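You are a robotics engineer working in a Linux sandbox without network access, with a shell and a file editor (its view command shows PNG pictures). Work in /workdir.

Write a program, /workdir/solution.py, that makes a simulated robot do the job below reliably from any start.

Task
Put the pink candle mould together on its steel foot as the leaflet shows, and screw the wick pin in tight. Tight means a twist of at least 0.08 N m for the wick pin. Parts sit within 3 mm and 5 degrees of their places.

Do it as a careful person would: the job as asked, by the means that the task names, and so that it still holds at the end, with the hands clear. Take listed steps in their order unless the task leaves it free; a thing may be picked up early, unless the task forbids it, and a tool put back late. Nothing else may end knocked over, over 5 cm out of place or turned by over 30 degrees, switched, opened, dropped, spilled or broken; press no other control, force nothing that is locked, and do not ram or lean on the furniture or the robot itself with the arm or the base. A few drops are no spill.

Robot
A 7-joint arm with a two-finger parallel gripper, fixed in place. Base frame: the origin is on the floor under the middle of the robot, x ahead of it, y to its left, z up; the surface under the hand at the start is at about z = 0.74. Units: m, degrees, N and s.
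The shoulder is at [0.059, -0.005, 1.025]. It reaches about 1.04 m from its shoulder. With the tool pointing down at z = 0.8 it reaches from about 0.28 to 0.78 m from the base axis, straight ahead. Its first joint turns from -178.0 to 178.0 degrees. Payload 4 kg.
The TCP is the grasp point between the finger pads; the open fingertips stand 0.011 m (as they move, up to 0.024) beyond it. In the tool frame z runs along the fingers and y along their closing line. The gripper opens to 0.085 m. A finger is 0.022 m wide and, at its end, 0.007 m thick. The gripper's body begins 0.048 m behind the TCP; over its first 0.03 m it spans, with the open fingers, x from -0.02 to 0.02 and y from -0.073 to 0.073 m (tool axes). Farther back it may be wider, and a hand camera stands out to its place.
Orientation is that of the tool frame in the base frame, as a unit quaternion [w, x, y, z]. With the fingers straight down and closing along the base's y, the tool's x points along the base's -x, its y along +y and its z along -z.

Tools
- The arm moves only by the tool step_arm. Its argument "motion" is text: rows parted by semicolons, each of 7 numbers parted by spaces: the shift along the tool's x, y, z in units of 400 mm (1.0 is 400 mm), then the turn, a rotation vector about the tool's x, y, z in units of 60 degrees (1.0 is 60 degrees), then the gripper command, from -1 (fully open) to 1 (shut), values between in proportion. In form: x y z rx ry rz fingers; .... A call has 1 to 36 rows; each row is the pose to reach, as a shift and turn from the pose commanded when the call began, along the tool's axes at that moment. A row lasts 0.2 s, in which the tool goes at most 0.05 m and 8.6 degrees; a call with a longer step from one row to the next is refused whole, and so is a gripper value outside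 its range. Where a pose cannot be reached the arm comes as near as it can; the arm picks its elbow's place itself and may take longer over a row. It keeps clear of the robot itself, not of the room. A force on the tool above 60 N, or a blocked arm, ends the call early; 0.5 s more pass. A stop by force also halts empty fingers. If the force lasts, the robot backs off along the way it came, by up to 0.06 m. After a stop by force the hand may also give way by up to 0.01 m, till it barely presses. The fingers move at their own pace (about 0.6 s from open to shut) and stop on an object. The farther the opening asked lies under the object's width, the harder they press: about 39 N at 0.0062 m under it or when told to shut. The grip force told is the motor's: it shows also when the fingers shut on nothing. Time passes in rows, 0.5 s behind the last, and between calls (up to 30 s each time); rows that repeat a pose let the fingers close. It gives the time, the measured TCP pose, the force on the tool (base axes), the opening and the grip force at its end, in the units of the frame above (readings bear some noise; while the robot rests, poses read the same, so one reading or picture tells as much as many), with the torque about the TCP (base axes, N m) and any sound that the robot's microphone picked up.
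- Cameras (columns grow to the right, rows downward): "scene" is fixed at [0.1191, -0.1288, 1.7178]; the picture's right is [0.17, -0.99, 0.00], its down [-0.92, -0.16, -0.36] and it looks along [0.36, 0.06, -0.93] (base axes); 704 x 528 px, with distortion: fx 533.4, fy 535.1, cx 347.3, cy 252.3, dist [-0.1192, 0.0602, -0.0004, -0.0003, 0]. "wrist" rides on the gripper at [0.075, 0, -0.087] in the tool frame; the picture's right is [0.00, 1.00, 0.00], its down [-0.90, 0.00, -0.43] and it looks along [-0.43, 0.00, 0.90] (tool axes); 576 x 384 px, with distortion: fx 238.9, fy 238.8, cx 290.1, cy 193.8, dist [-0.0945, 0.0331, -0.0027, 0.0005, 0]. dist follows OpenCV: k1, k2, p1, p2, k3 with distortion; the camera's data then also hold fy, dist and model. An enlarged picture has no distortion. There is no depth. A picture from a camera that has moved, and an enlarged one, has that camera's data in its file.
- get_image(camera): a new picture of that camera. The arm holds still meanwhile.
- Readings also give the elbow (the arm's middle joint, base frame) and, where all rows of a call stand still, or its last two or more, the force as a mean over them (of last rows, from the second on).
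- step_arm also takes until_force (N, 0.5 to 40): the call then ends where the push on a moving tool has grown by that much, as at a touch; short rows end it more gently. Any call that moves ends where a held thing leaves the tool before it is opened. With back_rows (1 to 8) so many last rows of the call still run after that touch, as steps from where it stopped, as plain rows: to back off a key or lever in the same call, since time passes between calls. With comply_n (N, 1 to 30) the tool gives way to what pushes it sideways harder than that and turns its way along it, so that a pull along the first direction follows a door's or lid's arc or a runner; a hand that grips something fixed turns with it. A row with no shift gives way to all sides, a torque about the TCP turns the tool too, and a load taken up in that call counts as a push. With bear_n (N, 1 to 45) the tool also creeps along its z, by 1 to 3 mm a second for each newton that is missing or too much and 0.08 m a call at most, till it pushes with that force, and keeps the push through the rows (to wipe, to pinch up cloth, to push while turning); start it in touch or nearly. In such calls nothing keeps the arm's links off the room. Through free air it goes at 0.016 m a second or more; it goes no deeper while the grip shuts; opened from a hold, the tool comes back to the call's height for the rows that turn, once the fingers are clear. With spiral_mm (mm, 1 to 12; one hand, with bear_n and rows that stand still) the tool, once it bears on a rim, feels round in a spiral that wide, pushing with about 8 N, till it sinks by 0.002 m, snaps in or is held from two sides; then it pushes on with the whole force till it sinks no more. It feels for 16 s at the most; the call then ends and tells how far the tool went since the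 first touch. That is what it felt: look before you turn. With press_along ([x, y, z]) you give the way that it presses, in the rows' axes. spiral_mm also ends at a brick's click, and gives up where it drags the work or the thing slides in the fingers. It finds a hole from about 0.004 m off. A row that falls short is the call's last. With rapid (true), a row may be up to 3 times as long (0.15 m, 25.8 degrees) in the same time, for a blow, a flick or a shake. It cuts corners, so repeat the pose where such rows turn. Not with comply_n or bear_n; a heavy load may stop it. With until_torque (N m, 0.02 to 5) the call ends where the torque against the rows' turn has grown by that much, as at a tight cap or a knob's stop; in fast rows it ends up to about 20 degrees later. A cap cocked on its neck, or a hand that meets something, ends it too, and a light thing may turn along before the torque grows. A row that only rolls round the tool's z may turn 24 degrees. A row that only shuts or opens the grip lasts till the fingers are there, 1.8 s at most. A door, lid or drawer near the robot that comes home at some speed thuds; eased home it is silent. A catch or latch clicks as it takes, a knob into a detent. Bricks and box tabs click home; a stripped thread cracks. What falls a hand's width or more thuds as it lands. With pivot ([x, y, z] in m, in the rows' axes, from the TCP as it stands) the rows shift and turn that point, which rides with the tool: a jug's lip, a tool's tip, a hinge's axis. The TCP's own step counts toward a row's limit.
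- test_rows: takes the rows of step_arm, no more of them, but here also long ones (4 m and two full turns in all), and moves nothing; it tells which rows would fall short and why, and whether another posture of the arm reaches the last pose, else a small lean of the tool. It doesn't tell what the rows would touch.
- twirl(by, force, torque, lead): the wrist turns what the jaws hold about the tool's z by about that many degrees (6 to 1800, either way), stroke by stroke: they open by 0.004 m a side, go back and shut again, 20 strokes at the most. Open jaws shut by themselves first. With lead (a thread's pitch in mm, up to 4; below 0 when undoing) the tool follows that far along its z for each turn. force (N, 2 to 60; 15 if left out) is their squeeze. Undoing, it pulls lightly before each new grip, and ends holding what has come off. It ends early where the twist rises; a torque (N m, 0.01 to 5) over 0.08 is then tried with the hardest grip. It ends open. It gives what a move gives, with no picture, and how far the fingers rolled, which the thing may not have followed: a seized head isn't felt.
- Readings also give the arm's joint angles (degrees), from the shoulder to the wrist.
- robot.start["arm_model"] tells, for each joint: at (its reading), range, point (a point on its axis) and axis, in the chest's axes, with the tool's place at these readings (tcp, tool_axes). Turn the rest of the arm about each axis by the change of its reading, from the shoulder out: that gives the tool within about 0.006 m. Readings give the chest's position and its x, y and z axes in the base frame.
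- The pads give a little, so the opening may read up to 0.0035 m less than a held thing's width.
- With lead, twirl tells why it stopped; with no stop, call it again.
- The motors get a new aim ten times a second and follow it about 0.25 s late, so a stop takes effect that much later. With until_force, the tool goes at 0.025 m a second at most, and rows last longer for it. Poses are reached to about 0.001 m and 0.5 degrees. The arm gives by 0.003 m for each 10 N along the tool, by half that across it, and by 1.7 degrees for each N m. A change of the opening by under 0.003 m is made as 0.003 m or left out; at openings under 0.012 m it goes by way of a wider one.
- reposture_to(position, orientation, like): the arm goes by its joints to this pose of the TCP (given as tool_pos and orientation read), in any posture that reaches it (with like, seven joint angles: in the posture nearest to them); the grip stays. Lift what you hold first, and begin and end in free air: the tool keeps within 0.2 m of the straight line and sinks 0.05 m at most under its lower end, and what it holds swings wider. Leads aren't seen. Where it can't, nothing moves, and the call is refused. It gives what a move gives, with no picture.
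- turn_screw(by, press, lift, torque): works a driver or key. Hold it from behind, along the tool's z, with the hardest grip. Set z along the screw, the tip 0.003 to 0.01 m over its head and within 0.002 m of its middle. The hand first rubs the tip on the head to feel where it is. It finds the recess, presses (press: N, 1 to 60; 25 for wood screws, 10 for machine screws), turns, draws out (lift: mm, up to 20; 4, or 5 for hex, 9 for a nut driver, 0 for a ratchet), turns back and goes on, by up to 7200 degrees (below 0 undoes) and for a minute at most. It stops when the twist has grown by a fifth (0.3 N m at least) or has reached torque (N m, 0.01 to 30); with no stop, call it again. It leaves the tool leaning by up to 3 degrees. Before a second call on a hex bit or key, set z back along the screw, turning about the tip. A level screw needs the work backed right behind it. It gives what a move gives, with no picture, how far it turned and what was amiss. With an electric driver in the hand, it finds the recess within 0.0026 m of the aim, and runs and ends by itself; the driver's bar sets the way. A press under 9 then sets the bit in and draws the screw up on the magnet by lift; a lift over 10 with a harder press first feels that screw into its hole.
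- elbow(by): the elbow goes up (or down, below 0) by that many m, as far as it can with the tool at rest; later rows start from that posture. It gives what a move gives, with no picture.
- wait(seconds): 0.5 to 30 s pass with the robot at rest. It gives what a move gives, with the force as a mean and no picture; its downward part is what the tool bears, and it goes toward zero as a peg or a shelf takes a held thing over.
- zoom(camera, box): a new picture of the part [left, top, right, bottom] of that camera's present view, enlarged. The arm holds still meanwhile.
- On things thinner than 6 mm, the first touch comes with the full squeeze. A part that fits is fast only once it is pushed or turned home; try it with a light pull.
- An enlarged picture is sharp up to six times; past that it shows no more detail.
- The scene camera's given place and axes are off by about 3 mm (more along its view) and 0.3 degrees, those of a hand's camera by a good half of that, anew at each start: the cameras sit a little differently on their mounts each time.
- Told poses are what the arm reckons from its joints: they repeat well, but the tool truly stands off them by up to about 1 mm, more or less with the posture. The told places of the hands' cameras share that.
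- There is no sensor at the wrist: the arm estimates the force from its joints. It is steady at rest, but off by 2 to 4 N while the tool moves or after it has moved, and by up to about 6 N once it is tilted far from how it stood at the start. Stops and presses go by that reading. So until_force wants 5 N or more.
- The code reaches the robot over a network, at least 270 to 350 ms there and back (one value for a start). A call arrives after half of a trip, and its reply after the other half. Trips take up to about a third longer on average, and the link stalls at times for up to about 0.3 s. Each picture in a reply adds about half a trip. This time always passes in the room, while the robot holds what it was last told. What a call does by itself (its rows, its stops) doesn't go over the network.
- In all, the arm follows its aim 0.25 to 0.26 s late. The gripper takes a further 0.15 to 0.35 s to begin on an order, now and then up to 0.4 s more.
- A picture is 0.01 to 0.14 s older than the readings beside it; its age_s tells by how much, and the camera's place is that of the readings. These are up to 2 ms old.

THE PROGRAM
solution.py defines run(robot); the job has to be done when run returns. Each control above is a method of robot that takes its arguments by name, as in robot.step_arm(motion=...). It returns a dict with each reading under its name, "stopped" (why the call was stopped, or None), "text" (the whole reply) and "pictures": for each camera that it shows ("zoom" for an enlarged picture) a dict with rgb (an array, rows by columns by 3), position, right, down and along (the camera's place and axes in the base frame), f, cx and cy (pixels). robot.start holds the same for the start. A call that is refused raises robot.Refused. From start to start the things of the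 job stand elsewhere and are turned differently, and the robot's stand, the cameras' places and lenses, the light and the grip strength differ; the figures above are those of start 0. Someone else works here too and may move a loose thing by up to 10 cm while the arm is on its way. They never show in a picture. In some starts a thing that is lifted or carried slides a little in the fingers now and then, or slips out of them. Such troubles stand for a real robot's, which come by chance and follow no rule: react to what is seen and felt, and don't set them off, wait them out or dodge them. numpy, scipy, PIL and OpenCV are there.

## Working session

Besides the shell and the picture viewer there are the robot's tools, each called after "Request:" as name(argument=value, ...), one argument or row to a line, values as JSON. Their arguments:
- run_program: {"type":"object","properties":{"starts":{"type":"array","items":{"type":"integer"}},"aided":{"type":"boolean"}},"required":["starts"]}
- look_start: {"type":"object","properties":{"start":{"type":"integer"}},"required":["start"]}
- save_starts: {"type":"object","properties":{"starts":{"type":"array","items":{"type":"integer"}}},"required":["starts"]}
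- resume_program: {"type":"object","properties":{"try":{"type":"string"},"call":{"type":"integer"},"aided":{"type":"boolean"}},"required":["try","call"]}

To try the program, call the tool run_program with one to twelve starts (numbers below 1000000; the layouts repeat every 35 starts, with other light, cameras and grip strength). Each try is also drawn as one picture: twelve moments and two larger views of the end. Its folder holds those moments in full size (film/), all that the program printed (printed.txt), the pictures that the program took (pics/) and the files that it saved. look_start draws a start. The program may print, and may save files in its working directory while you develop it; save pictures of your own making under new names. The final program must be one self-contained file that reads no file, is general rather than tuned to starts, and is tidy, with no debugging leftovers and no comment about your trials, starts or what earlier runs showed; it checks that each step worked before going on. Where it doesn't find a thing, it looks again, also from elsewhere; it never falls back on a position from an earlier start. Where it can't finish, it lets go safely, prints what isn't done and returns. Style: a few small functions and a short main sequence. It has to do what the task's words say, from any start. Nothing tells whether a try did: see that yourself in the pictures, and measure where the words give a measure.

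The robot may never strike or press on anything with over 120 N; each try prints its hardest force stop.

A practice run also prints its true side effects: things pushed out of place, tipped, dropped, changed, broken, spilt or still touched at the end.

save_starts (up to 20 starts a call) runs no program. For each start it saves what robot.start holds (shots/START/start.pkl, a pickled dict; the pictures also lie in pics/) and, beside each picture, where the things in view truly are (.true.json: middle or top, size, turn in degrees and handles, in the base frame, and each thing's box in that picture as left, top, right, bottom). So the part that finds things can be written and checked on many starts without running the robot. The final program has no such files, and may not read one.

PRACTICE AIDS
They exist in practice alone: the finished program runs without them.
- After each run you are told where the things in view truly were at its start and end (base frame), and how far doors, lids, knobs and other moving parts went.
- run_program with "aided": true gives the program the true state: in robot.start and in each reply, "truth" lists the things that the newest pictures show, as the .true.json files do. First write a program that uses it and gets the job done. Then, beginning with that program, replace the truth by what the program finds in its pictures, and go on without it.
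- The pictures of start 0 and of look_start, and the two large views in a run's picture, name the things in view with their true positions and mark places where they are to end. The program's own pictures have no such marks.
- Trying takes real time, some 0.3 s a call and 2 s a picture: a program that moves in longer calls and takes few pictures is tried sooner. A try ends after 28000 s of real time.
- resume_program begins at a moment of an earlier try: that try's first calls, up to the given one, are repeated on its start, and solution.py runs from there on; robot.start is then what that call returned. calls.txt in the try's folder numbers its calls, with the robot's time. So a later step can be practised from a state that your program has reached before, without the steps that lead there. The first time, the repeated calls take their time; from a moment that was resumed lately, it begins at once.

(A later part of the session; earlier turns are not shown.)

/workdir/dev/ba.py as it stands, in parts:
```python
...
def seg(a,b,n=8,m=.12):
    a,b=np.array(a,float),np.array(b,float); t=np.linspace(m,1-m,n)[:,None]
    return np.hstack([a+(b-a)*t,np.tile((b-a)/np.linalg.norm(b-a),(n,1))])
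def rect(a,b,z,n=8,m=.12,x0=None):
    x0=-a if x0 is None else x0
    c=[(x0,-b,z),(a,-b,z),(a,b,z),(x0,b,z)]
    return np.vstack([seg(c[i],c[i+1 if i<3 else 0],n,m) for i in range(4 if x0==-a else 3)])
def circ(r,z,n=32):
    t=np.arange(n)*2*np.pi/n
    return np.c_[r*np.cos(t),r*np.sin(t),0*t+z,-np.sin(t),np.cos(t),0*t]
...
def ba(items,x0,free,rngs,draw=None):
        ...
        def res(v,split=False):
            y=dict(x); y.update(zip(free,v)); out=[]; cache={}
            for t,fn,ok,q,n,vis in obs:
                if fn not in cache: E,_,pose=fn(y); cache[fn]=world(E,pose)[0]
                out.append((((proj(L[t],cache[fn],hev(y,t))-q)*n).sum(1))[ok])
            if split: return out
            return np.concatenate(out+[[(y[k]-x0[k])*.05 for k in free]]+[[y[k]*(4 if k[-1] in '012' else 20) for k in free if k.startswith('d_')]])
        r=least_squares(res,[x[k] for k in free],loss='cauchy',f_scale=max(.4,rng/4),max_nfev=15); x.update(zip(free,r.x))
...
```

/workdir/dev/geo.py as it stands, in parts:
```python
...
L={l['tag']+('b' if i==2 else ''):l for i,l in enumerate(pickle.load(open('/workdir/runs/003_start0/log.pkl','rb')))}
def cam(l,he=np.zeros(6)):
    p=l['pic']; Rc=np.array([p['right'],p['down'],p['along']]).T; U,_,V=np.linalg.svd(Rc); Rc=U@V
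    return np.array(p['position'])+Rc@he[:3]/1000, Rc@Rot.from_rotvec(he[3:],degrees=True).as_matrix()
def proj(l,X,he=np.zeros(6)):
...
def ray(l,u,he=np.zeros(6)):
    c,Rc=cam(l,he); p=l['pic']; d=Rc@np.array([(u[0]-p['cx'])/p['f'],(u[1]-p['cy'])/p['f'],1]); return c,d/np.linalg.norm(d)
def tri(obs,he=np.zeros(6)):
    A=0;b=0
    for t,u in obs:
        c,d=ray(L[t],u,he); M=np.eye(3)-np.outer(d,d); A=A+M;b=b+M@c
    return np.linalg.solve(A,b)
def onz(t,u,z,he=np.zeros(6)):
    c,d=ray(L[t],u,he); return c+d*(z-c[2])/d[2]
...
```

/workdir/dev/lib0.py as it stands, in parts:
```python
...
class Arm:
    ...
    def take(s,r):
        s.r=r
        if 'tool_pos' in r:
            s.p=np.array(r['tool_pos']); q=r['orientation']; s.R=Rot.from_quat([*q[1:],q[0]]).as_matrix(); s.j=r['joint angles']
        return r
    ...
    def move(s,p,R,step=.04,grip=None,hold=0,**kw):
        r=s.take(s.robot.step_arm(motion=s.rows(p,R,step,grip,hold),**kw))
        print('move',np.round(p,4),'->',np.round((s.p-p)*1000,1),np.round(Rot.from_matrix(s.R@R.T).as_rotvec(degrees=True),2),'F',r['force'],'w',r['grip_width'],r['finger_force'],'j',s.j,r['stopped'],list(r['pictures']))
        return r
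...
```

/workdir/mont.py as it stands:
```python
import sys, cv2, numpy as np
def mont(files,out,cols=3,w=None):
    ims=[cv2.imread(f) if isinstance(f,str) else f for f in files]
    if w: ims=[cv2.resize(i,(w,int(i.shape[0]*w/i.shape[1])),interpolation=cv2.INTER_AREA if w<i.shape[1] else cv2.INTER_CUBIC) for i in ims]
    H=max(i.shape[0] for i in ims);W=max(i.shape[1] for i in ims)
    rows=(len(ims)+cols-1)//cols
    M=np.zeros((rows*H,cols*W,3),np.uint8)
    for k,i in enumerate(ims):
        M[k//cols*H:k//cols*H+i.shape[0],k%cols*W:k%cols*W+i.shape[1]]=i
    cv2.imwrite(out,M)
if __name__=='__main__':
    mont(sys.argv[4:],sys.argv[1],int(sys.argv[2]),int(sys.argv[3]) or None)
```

View /tmp/a.png

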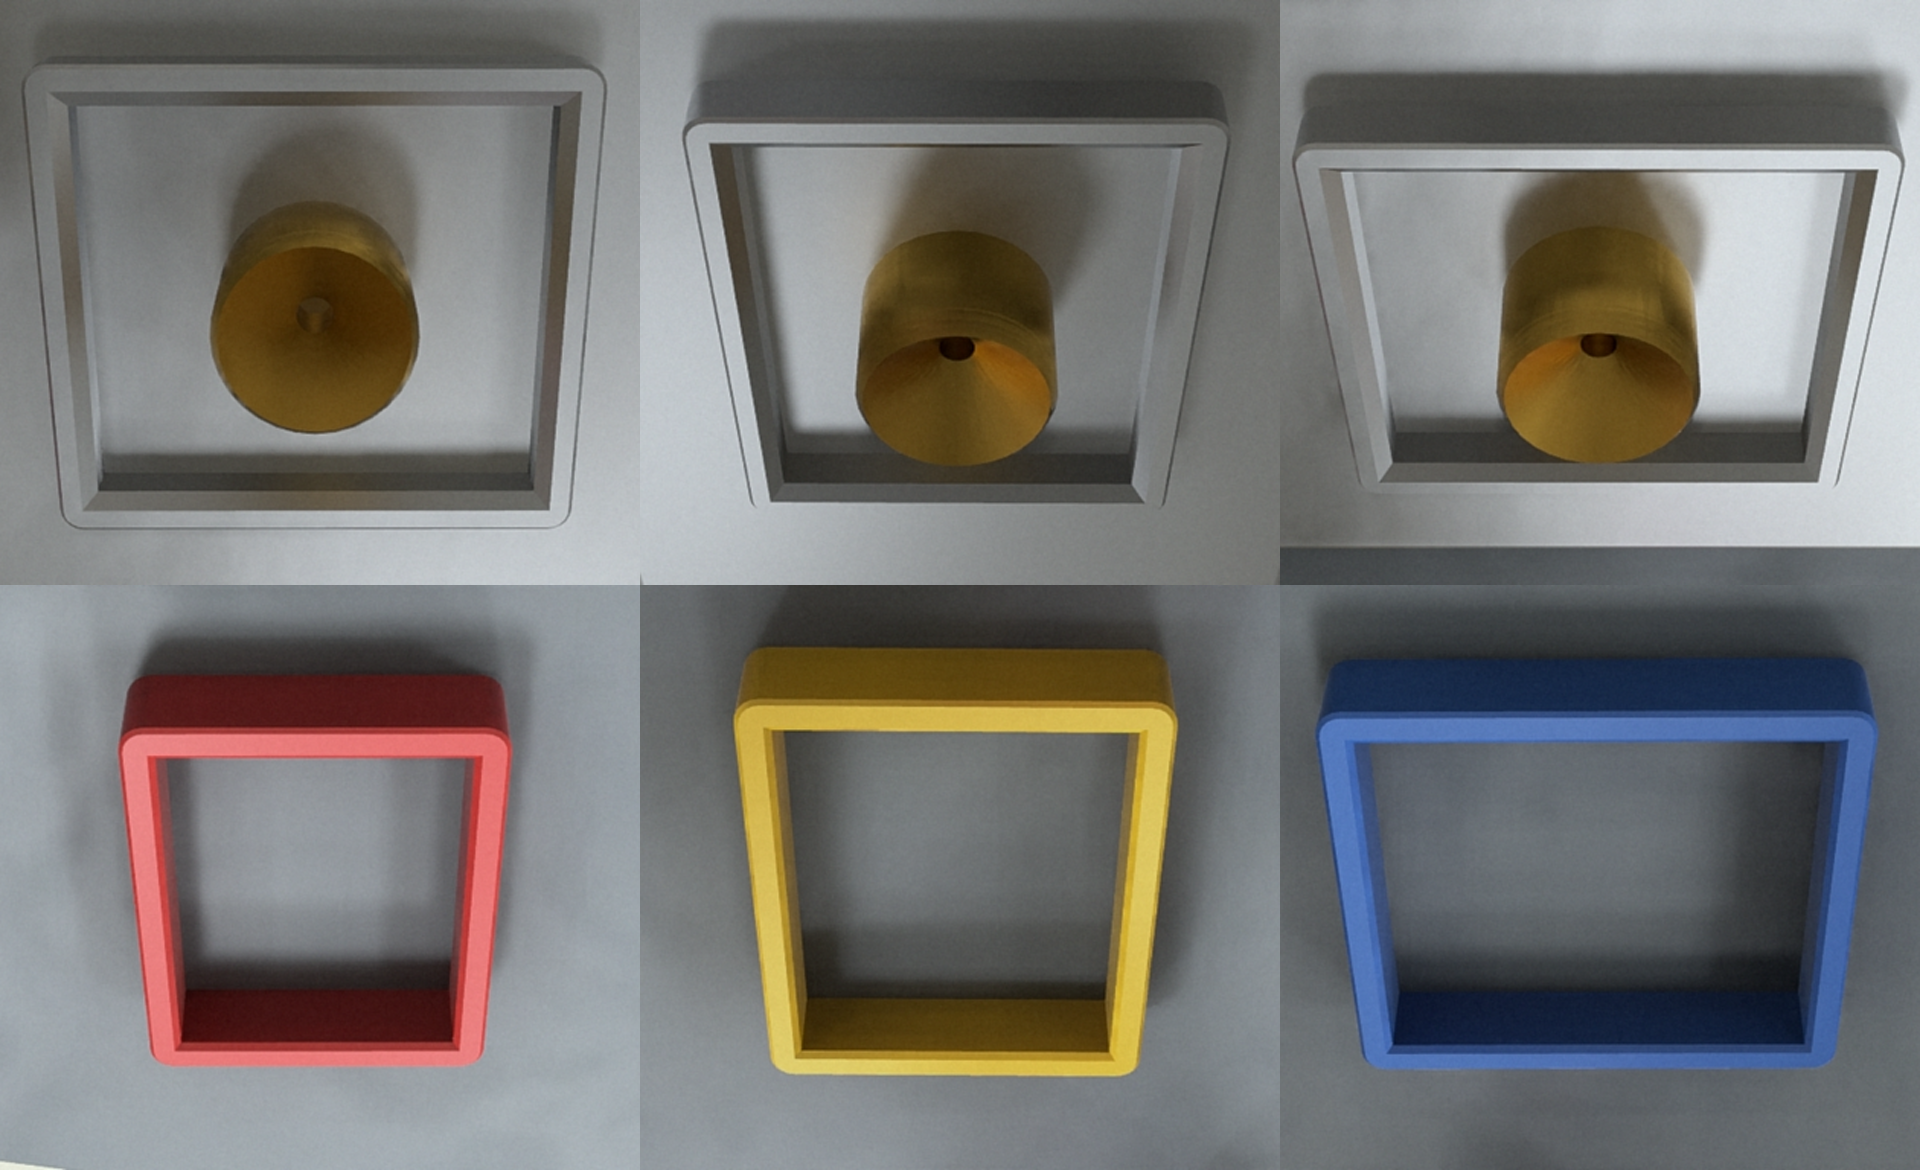

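```bash
cd /workdir/dev; sed -i 's/\[\[(y\[k\]-x0\[k\])\*.05 for k in free\]\]/[[(y[k]-x0[k])*.05 for k in free]]+[[y[k]*(1 if k[-1] in "012" else 10) for k in free if k.startswith("he")]]/' ba.py; cat > ba2.py <<'E'
from ba import *
x=pickle.load(open('/tmp/x.pkl','rb'))
for i in range(6): x[f'he{i}']=0
def foot(x):
    a,b,h,c=x['pa'],x['pb'],x['ph'],x['pc']
    E=np.vstack([rect(70-x['fe'],55-x['fe'],x['fz'],14,.05),circ(x['br'],x['bz']),rect(a+c,b+c,h),rect(a,b,h-x['pd']),rect(a,b,x['pf']),rect(a+x['pw'],b+x['pw'],h-.3),circ(x['hr'],x['hz'],12)])
    W=x['pw'];k=h-x['pd']
    return E,[(a,a+W,-b,b,0,k),(-a-W,-a,-b,b,0,k),(-a,a,b,b+W,0,k),(-a,a,-b-W,-b,0,k),(a+c,a+W,-b,b,0,h-.3),(-a-W,-a-c,-b,b,0,h-.3),(-a,a,b+c,b+W,0,h-.3),(-a,a,-b-W,-b-c,0,h-.3)],np.array([x['fx'],x['fy'],740,x['fyaw']])
def band(n):
  def f(x):
    a,b,w,h,co,ci=x[n+'a'],x[n+'b'],x['w'],12,x['co'],x['ci']
    E=np.vstack([rect(a,b,h-co),rect(a-co,b-co,h),rect(a-w+ci,b-w+ci,h),rect(a-w,b-w,h-x['cd']),rect(a,b,x['cob']),rect(a-w,b-w,x['cb'])])
    B=[]
    for ww,o,hh in((w,0,h-max(co,x['cd'])),(w-ci,co,h)):
        B+=[(a-ww,a-o,-b+o,b-o,0,hh),(o-a,ww-a,-b+o,b-o,0,hh),(o-a,a-o,b-ww,b-o,0,hh),(o-a,a-o,o-b,ww-b,0,hh)]
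    return E,B,np.array([x[n+'x'],x[n+'y'],740,x[n+'yaw']])
  return f
R,Y,B=band('r'),band('y'),band('b')
T=lambda *p:[t for t in L if t.startswith(p)]
x.update(fx=558.3,fy=-135,fyaw=-90,fz=14,fe=.3,pa=29.5,pb=25.5,ph=22,pc=2,pd=2,pf=14,pw=5,hr=2.3,hz=24,br=11.8,bz=34,w=4,co=.5,ci=1,cd=1,cb=.5,cob=.5,
  ra=26,rb=22,rx=415.2,ry=-310,ryaw=11,ya=28.5,yb=24.5,yx=425,yy=-62,yyaw=59,ba=31,bb=27,bx=587,by=6,byaw=82,hyaw=119.6,uyaw=-42.7)
he=[f'he{i}' for i in range(6)]
def D(tags,n=3):
    k=[f'd_{t}{i}' for t in tags for i in range(n)]
    for q in k: x.setdefault(q,0)
    return k
items=[(T('foot','Foot'),foot),(T('red','Red'),R),(T('yellow'),Y),(T('blue'),B)]
poses=[n+k for n in 'fryb' for k in('x','y','yaw')]
x,ims=ba(items,x,poses+he,[12,8,5])
tags=sum([i[0] for i in items],[])
d=D(tags)
x,ims=ba(items,x,poses+he+d+['fz','pa','pb','ph','pc','pd','pf','pw','hr','hz','br','ra','rb','ya','yb','ba','bb','w','co','ci','cd','cb','cob'],[4,3,2,2])
pickle.dump(x,open('/tmp/x2.pkl','wb'))
mont([ims[k][:,150:1000] for k in(5,7,14,17)],'/tmp/a.png',2)
E
time python3 ba2.py | tail -24
```

```text
blue-98_0 155 160 med 0.45 [0 0 0 0 0 0]
{'fx': 558.83, 'fy': -135.35, 'fyaw': -89.95, 'rx': 415.51, 'ry': -310.29, 'ryaw': 11.12, 'yx': 425.58, 'yy': -61.98, 'yyaw': 59.13, 'bx': 587.9, 'by': 5.53, 'byaw': 82.2, 'he0': 0.93, 'he1': 0.22, 'he2': -2.86, 'he3': -0.02, 'he4': 0.02, 'he5': -0.12, 'fz': 14.74, 'pa': 29.55, 'pb': 25.55, 'ph': 23.98, 'pc': 2.0, 'pd': 2.07, 'pf': 16.0, 'pw': 4.55, 'hr': 2.3, 'hz': 23.88, 'br': 11.68, 'ra': 26.01, 'rb': 22.02, 'ya': 28.52, 'yb': 24.51, 'ba': 31.04, 'bb': 27.04, 'w': 4.09, 'co': 0.51, 'ci': 0.83, 'cd': 0.83, 'cb': 0.78, 'cob': 0.47}
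foot0 215 220 med 0.26 [ 0.01 -0.02 -0.04  0.    0.    0.  ]
foot-90 182 220 med 0.25 [-0.    0.05  0.2   0.    0.    0.  ]
foot0b 217 220 med 0.27 [-0.02  0.04 -0.05  0.    0.    0.  ]
foot90 188 220 med 0.23 [ 0.05  0.19 -0.19  0.    0.    0.  ]
foot150 205 220 med 0.24 [ 0.15 -0.08  0.02  0.    0.    0.  ]
Foot0_0 157 220 med 0.23 [0.27 0.16 0.05 0.   0.   0.  ]
Foot90_0 162 220 med 0.21 [-0.04  0.33  0.05  0.    0.    0.  ]
Foot90_-25 163 220 med 0.24 [-0.23 -0.12  0.03  0.    0.    0.  ]
Foot0_-25 163 220 med 0.22 [-0.02 -0.2  -0.03  0.    0.    0.  ]
Foot-90_-20 160 220 med 0.05 [-0.35 -0.16 -0.03  0.    0.    0.  ]
red11_0 160 160 med 0.24 [-0.22  0.17  0.38  0.    0.    0.  ]
red11_-25 158 158 med 0.23 [-0.02 -0.06  0.01  0.    0.    0.  ]
red101_0 151 160 med 0.24 [-0.14  0.02 -0.04  0.    0.    0.  ]
Red11_0 160 160 med 0.24 [ 0.05 -0.03 -0.02  0.    0.    0.  ]
Red11_-20 158 158 med 0.04 [ 0.07 -0.23 -0.18  0.    0.    0.  ]
Red-79_0 152 160 med 0.24 [ 0.01 -0.01  0.14  0.    0.    0.  ]
yellow59_0 154 160 med 0.24 [-0.05  0.09  0.2   0.    0.    0.  ]
yellow59_-20 157 158 med 0.24 [ 0.12 -0.2  -0.    0.    0.    0.  ]
yellow-31_0 157 160 med 0.25 [-0.04  0.03 -0.03  0.    0.    0.  ]
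blue-8_0 155 160 med 0.24 [ 0.17  0.09 -0.01  0.    0.    0.  ]
blue-8_-20 158 158 med 0.24 [-0.   -0.21 -0.38  0.    0.    0.  ]
blue-98_0 142 160 med 0.23 [0.02 0.06 0.04 0.   0.   0.  ]
real	0m11.857s
user	0m16.619s
sys	0m0.256s
```

View /tmp/a.png

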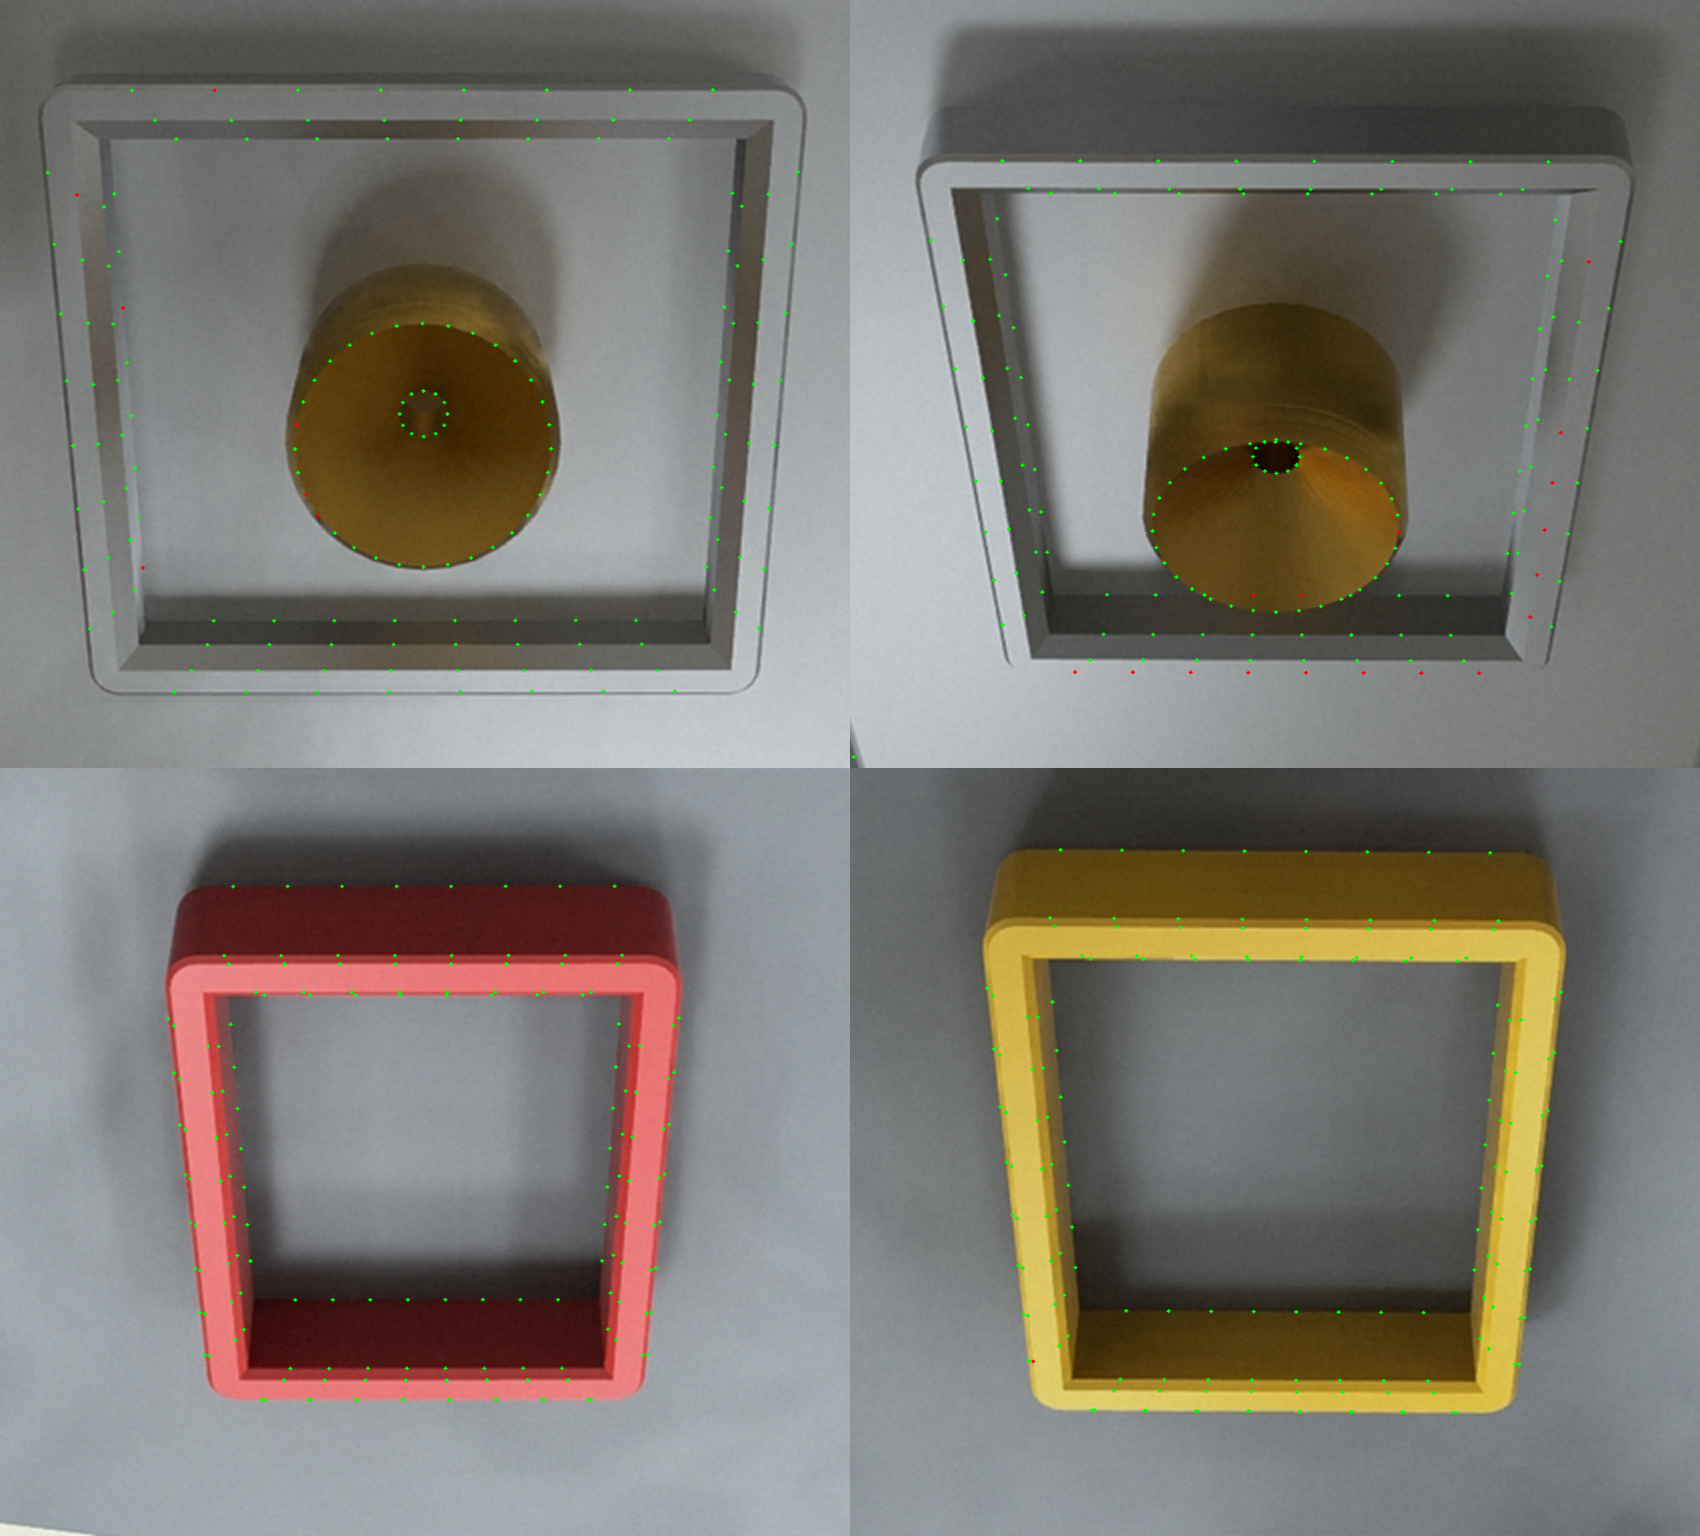

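```bash
cd /workdir/dev; cat > ba3.py <<'E'
from ba import *
x=pickle.load(open('/tmp/x2.pkl','rb'))
T=lambda *p:[t for t in L if t.startswith(p)]
def D(tags,n=3):
    k=[f'd_{t}{i}' for t in tags for i in range(n)]
    for q in k: x.setdefault(q,0)
    return k
def half(x):
    E=[];B=[];z0=0;v=x['cv']
    for i in range(4):
        a,b,z1=x[f'a{i}'],x[f'b{i}'],x[f'z{i}']; c=x['c3'] if i==3 else x['c0']
        E+=[rect(a,b,z1-c,6,.15,0),rect(a-c,b-c,z1,6,.15,0)]
        for s in (-1,1): E+=[seg((p,s*q,z0),(p,s*q,z1),5,.2) for p,q in((0,b),(a-v,b),(a,b-v))]
        B+=[(0,a-v,-b,b,z0,z1-c),(0,a,v-b,b-v,z0,z1-c),(0,a-c,c-b,b-c,0,z1)]; z0=z1
    E+=[rect(x['a0'],x['b0'],x['hb'],6,.15,0)]+[seg((0,s*15,0),(0,s*25,0),3,.2) for s in(-1,1)]
    return np.vstack(E),B,np.array([x['hx'],x['hy'],740,x['hyaw']])
def funnel(x):
    a,b,h=x['ua'],x['ub'],x['uh']
    E=np.vstack([circ(x['uo'],x['ut']),circ(x['ui'],x['ut']),circ(x['ur'],x['uz'])]+[seg((s*a,t*(b-3),z),(s*a,t*(b-10),z),4) for s in(-1,1) for t in(-1,1) for z in(h,0)]+[seg((s*(a-3),t*b,z),(s*(a-9),t*b,z),4) for s in(-1,1) for t in(-1,1) for z in(h,0)])
    B=[(27,h,x['uz']),(-a,a,-b,b,0,h)]
    B=[(-a,a,-b,b,0,h)]
    return E,B,np.array([x['ux'],x['uy'],740,x['uyaw']])
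x.update(hb=0,uo=27,ut=28,hx=407.4,hy=-175.5,z1=50,z0=30,c0=.8,cv=1,uz=12)
x,ims=ba([(T('half'),half)],x,['hx','hy','hyaw','z0','z1','z2']+D(T('half')),[8,5,4])
x,ims=ba([(T('half'),half)],x,['hx','hy','hyaw','z0','z1','z2','z3','c0','c3','cv','hb','a0','a1','a2','a3','b0','b1','b2','b3']+D(T('half')),[3,2,2,2])
x,ims3=ba([(T('funnel'),funnel)],x,['ux','uy','uyaw','ua','ub','uh','ui','ur','uz']+D(T('funnel')),[12,8,5,3])
x,ims3=ba([(T('funnel'),funnel)],x,['ux','uy','uyaw','ua','ub','uh','ui','ur','uz','uo','ut']+D(T('funnel')),[3,2])
pickle.dump(x,open('/tmp/x3.pkl','wb'))
mont([i[:,250:900] for i in [ims[1],ims[3],ims[5],ims[0],ims3[1],ims3[2]]],'/tmp/a.png',3)
he=np.array([x[f'he{i}'] for i in range(6)])
# pads: corner points picked in the zooms, in tool frame
def toolray(t,u):
    p=L[t]['pic']; Rc=np.array([[0,1,0],[-.9026,0,-.4305],[-.4305,0,.9026]]).T
    return np.array([75.2,0,-87.7])+Rc@he[:3],Rc@[(u[0]-p['cx'])/p['f'],(u[1]-p['cy'])/p['f'],1]
for t,us in (('pad-1open',[(137,232),(190,232),(203,232),(277,27),(323,27)]),('pad1open',[(427,233),(372,233),(356,233),(288,27),(244,27)]),('pad-10.4',[(213,137),(262,137),(275,137)]),('pads1',[(256,159),(285,159),(315,159),(263,71),(309,71)])):
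    for u in us:
        c,d=toolray(t,u); print(t,u,np.round(c+d*(11-c[0])/d[0],1))
# pin
k=[('knob0_0',(302,203)),('knob100_0',(285,230)),('knob100_-35',(291,262))]; print('knob top',tri(k,he))
print('hole',tri([('knob0_0',(285,20)),('knob100_0',(279,21)),('pin100_0',(285,171)),('pin140_-25',(290,141))],he))
for u in [(176,203),(430,205)]: print(onz('knob0_0',u,.890,he))
for u in [(261,20),(309,20)]: print(onz('knob0_0',u,.795,he))
c,d=ray(L['knob100_-35'],(288,82),he); print(c,d)
E
time python3 ba3.py | tail -56 | grep -v "med "
```

```text
{'hx': 407.73, 'hy': -175.64, 'hyaw': 120.13, 'z0': 30.18, 'z1': 50.09, 'z2': 70.09}
{'hx': 407.75, 'hy': -175.71, 'hyaw': 120.13, 'z0': 29.98, 'z1': 49.92, 'z2': 69.95, 'z3': 91.84, 'c0': 0.78, 'c3': 1.53, 'cv': 1.08, 'hb': 0.9, 'a0': 28.91, 'a1': 26.43, 'a2': 23.99, 'a3': 21.51, 'b0': 25.07, 'b1': 22.55, 'b2': 20.03, 'b3': 17.54}
{'ux': 514.68, 'uy': -301.47, 'uyaw': -42.54, 'ua': 25.07, 'ub': 20.98, 'uh': 9.9, 'ui': 24.41, 'ur': 11.9, 'uz': 10.96}
{'ux': 514.63, 'uy': -301.48, 'uyaw': -42.58, 'ua': 25.11, 'ub': 21.11, 'uh': 9.5, 'ui': 24.47, 'ur': 11.93, 'uz': 10.42, 'uo': 27.07, 'ut': 27.48}
pad-1open (137, 232) [ 11.  -49.1 -25.5]
pad-1open (190, 232) [ 11.  -44.2 -25.5]
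pad-1open (203, 232) [ 11.  -43.  -25.5]
pad-1open (277, 27) [ 11.  -49.4   8.5]
pad-1open (323, 27) [ 11.  -43.6   8.5]
pad1open (427, 233) [ 11.   49.3 -25.5]
pad1open (372, 233) [ 11.   44.2 -25.5]
pad1open (356, 233) [ 11.   42.8 -25.5]
pad1open (288, 27) [11.  49.1  8.6]
pad1open (244, 27) [11.  43.7  8.6]
pad-10.4 (213, 137) [ 11.  -19.1 -12.3]
pad-10.4 (262, 137) [ 11.  -14.1 -12.3]
pad-10.4 (275, 137) [ 11.  -12.8 -12.3]
pads1 (256, 159) [ 11.   -5.6 -12.4]
pads1 (285, 159) [ 11.    0.  -12.4]
pads1 (315, 159) [ 11.    5.8 -12.4]
pads1 (263, 71) [11.  -5.8 21. ]
pads1 (309, 71) [11.   5.8 21. ]
knob top [0.571702   0.12613751 0.89018376]
hole [0.5702135  0.12896212 0.79500631]
[0.57189407 0.13900431 0.89      ]
[0.57169372 0.11285932 0.89      ]
[0.57053416 0.13268032 0.795     ]
[0.57053825 0.12514901 0.795     ]
[0.54770602 0.26330758 0.98860136] [ 0.12683276 -0.73837108 -0.66236062]
real	0m4.386s
user	0m8.151s
sys	0m0.144s
```

View /tmp/a.png

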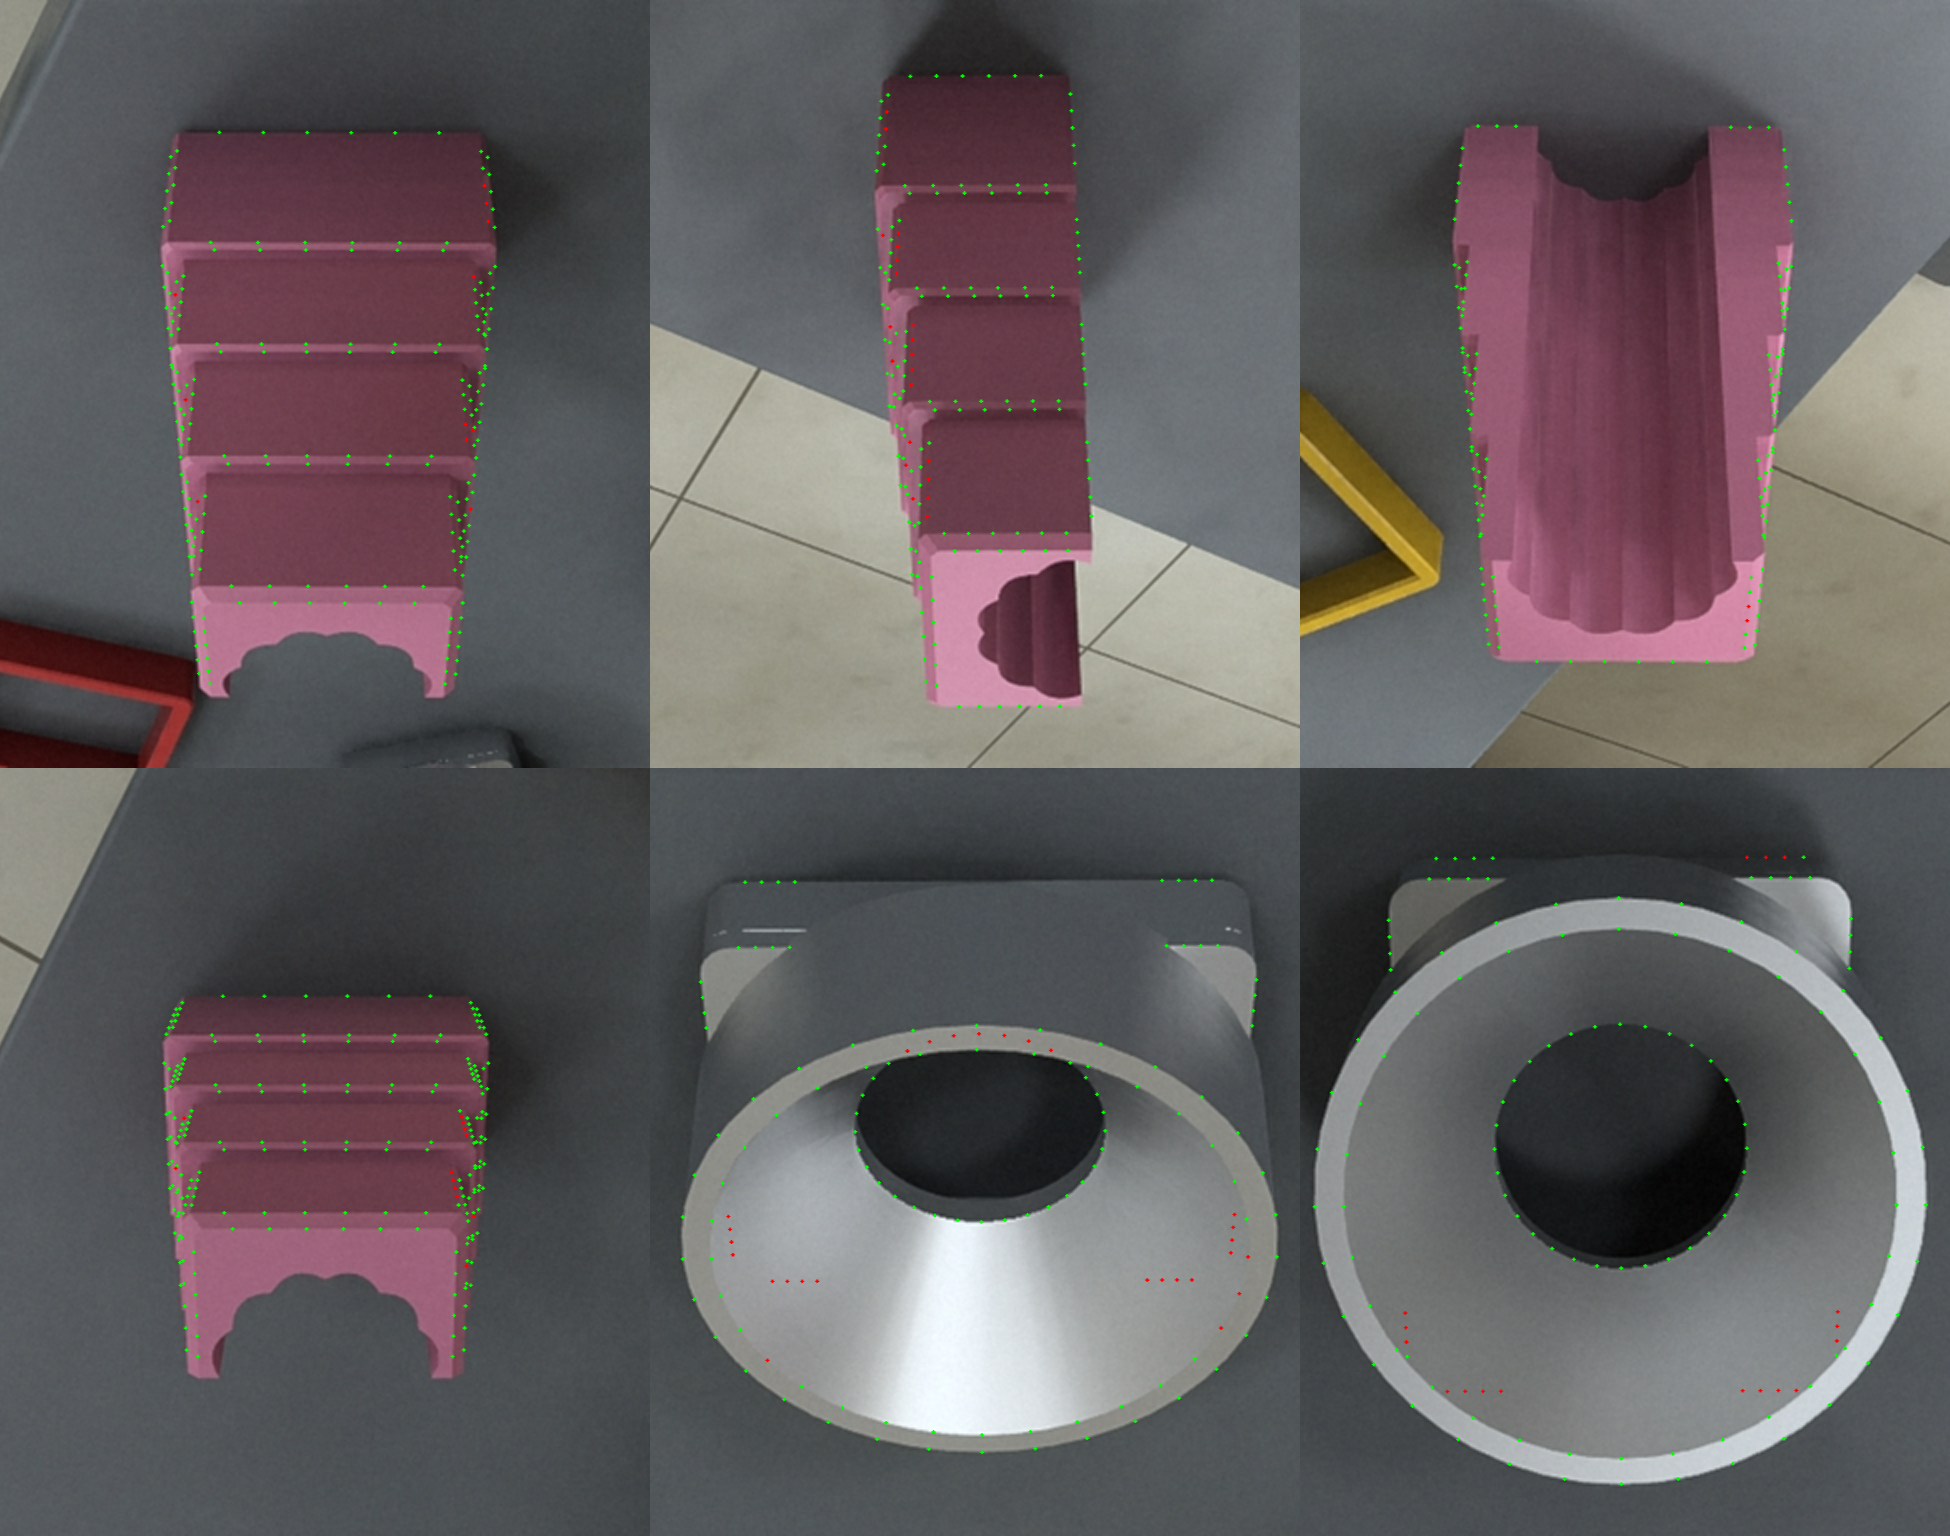

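```bash
cd /workdir; python3 - <<'E'
import pickle,numpy as np,cv2,json
from scipy.spatial.transform import Rotation as Rot
from mont import mont
ims=[]
for s in range(20):
    d=pickle.load(open(f'shots/{s}/start.pkl','rb')); q=d['orientation']; R=Rot.from_quat([*q[1:],q[0]]).as_matrix(); p=d['pictures']['wrist']
    m=d['arm_model']; R=np.array(m['tool_axes']).T; t=np.array(m['tcp'])+d['chest position']
    if s<6: print(np.round(R.T@(p['position']-t)*1000,1),np.round(R.T@p['along'],4),np.round(R.T@p['right'],4),p['cx'],p['cy'],p['dist'])
    p=d['pictures']['scene']
    xs,ys=np.meshgrid(np.arange(1.05,.3,-.002),np.arange(.4,-.6,-.002),indexing='ij')
    X=np.stack([xs,ys,xs*0+.74],-1).reshape(-1,3)-p['position']; Xc=X@np.array([p['right'],p['down'],p['along']]).T
    u=cv2.projectPoints(Xc,np.zeros(3),np.zeros(3),np.array([[p['f'],0,p['cx']],[0,p['fy'],p['cy']],[0,0,1]]),np.array(p['dist']))[0].reshape(*xs.shape,2).astype(np.float32)
    im=cv2.remap(p['rgb'][...,::-1],u[...,0],u[...,1],cv2.INTER_LINEAR)
    cv2.circle(im,(200,int((1.05-.06)/.002)),360,(0,255,0),1); cv2.putText(im,str(s),(5,20),0,.7,(0,0,255),2)
    ims.append(im)
mont(ims,'/tmp/a.png',4)
E
```

```text
[ 74.9  -0.1 -87.9] [-4.304e-01  1.000e-04  9.027e-01] [ 0.e+00  1.e+00 -2.e-04] 290.1 193.8 [-0.0945  0.0331 -0.0027  0.0005  0.    ]
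[ 75.   -0.7 -87.9] [-0.4294 -0.0017  0.9031] [-9.0e-04  1.0e+00  1.5e-03] 290.1 193.8 [-0.0945  0.0331 -0.0027  0.0005  0.    ]
[ 74.4   0.7 -88.1] [-0.4292 -0.003   0.9032] [-0.0017  1.      0.0025] 290.1 193.8 [-0.0945  0.0331 -0.0027  0.0005  0.    ]
[ 75.3   0.9 -87.9] [-4.304e-01 -7.000e-04  9.027e-01] [-2.e-04  1.e+00  7.e-04] 290.1 193.8 [-0.0945  0.0331 -0.0027  0.0005  0.    ]
[ 76.   -0.5 -88. ] [-0.4286 -0.0017  0.9034] [-6.0e-04  1.0e+00  1.6e-03] 290.1 193.8 [-0.0945  0.0331 -0.0027  0.0005  0.    ]
[ 74.7  -0.4 -88.2] [-0.4309 -0.0015  0.9024] [-1.6e-03  1.0e+00  9.0e-04] 290.1 193.8 [-0.0945  0.0331 -0.0027  0.0005  0.    ]
```

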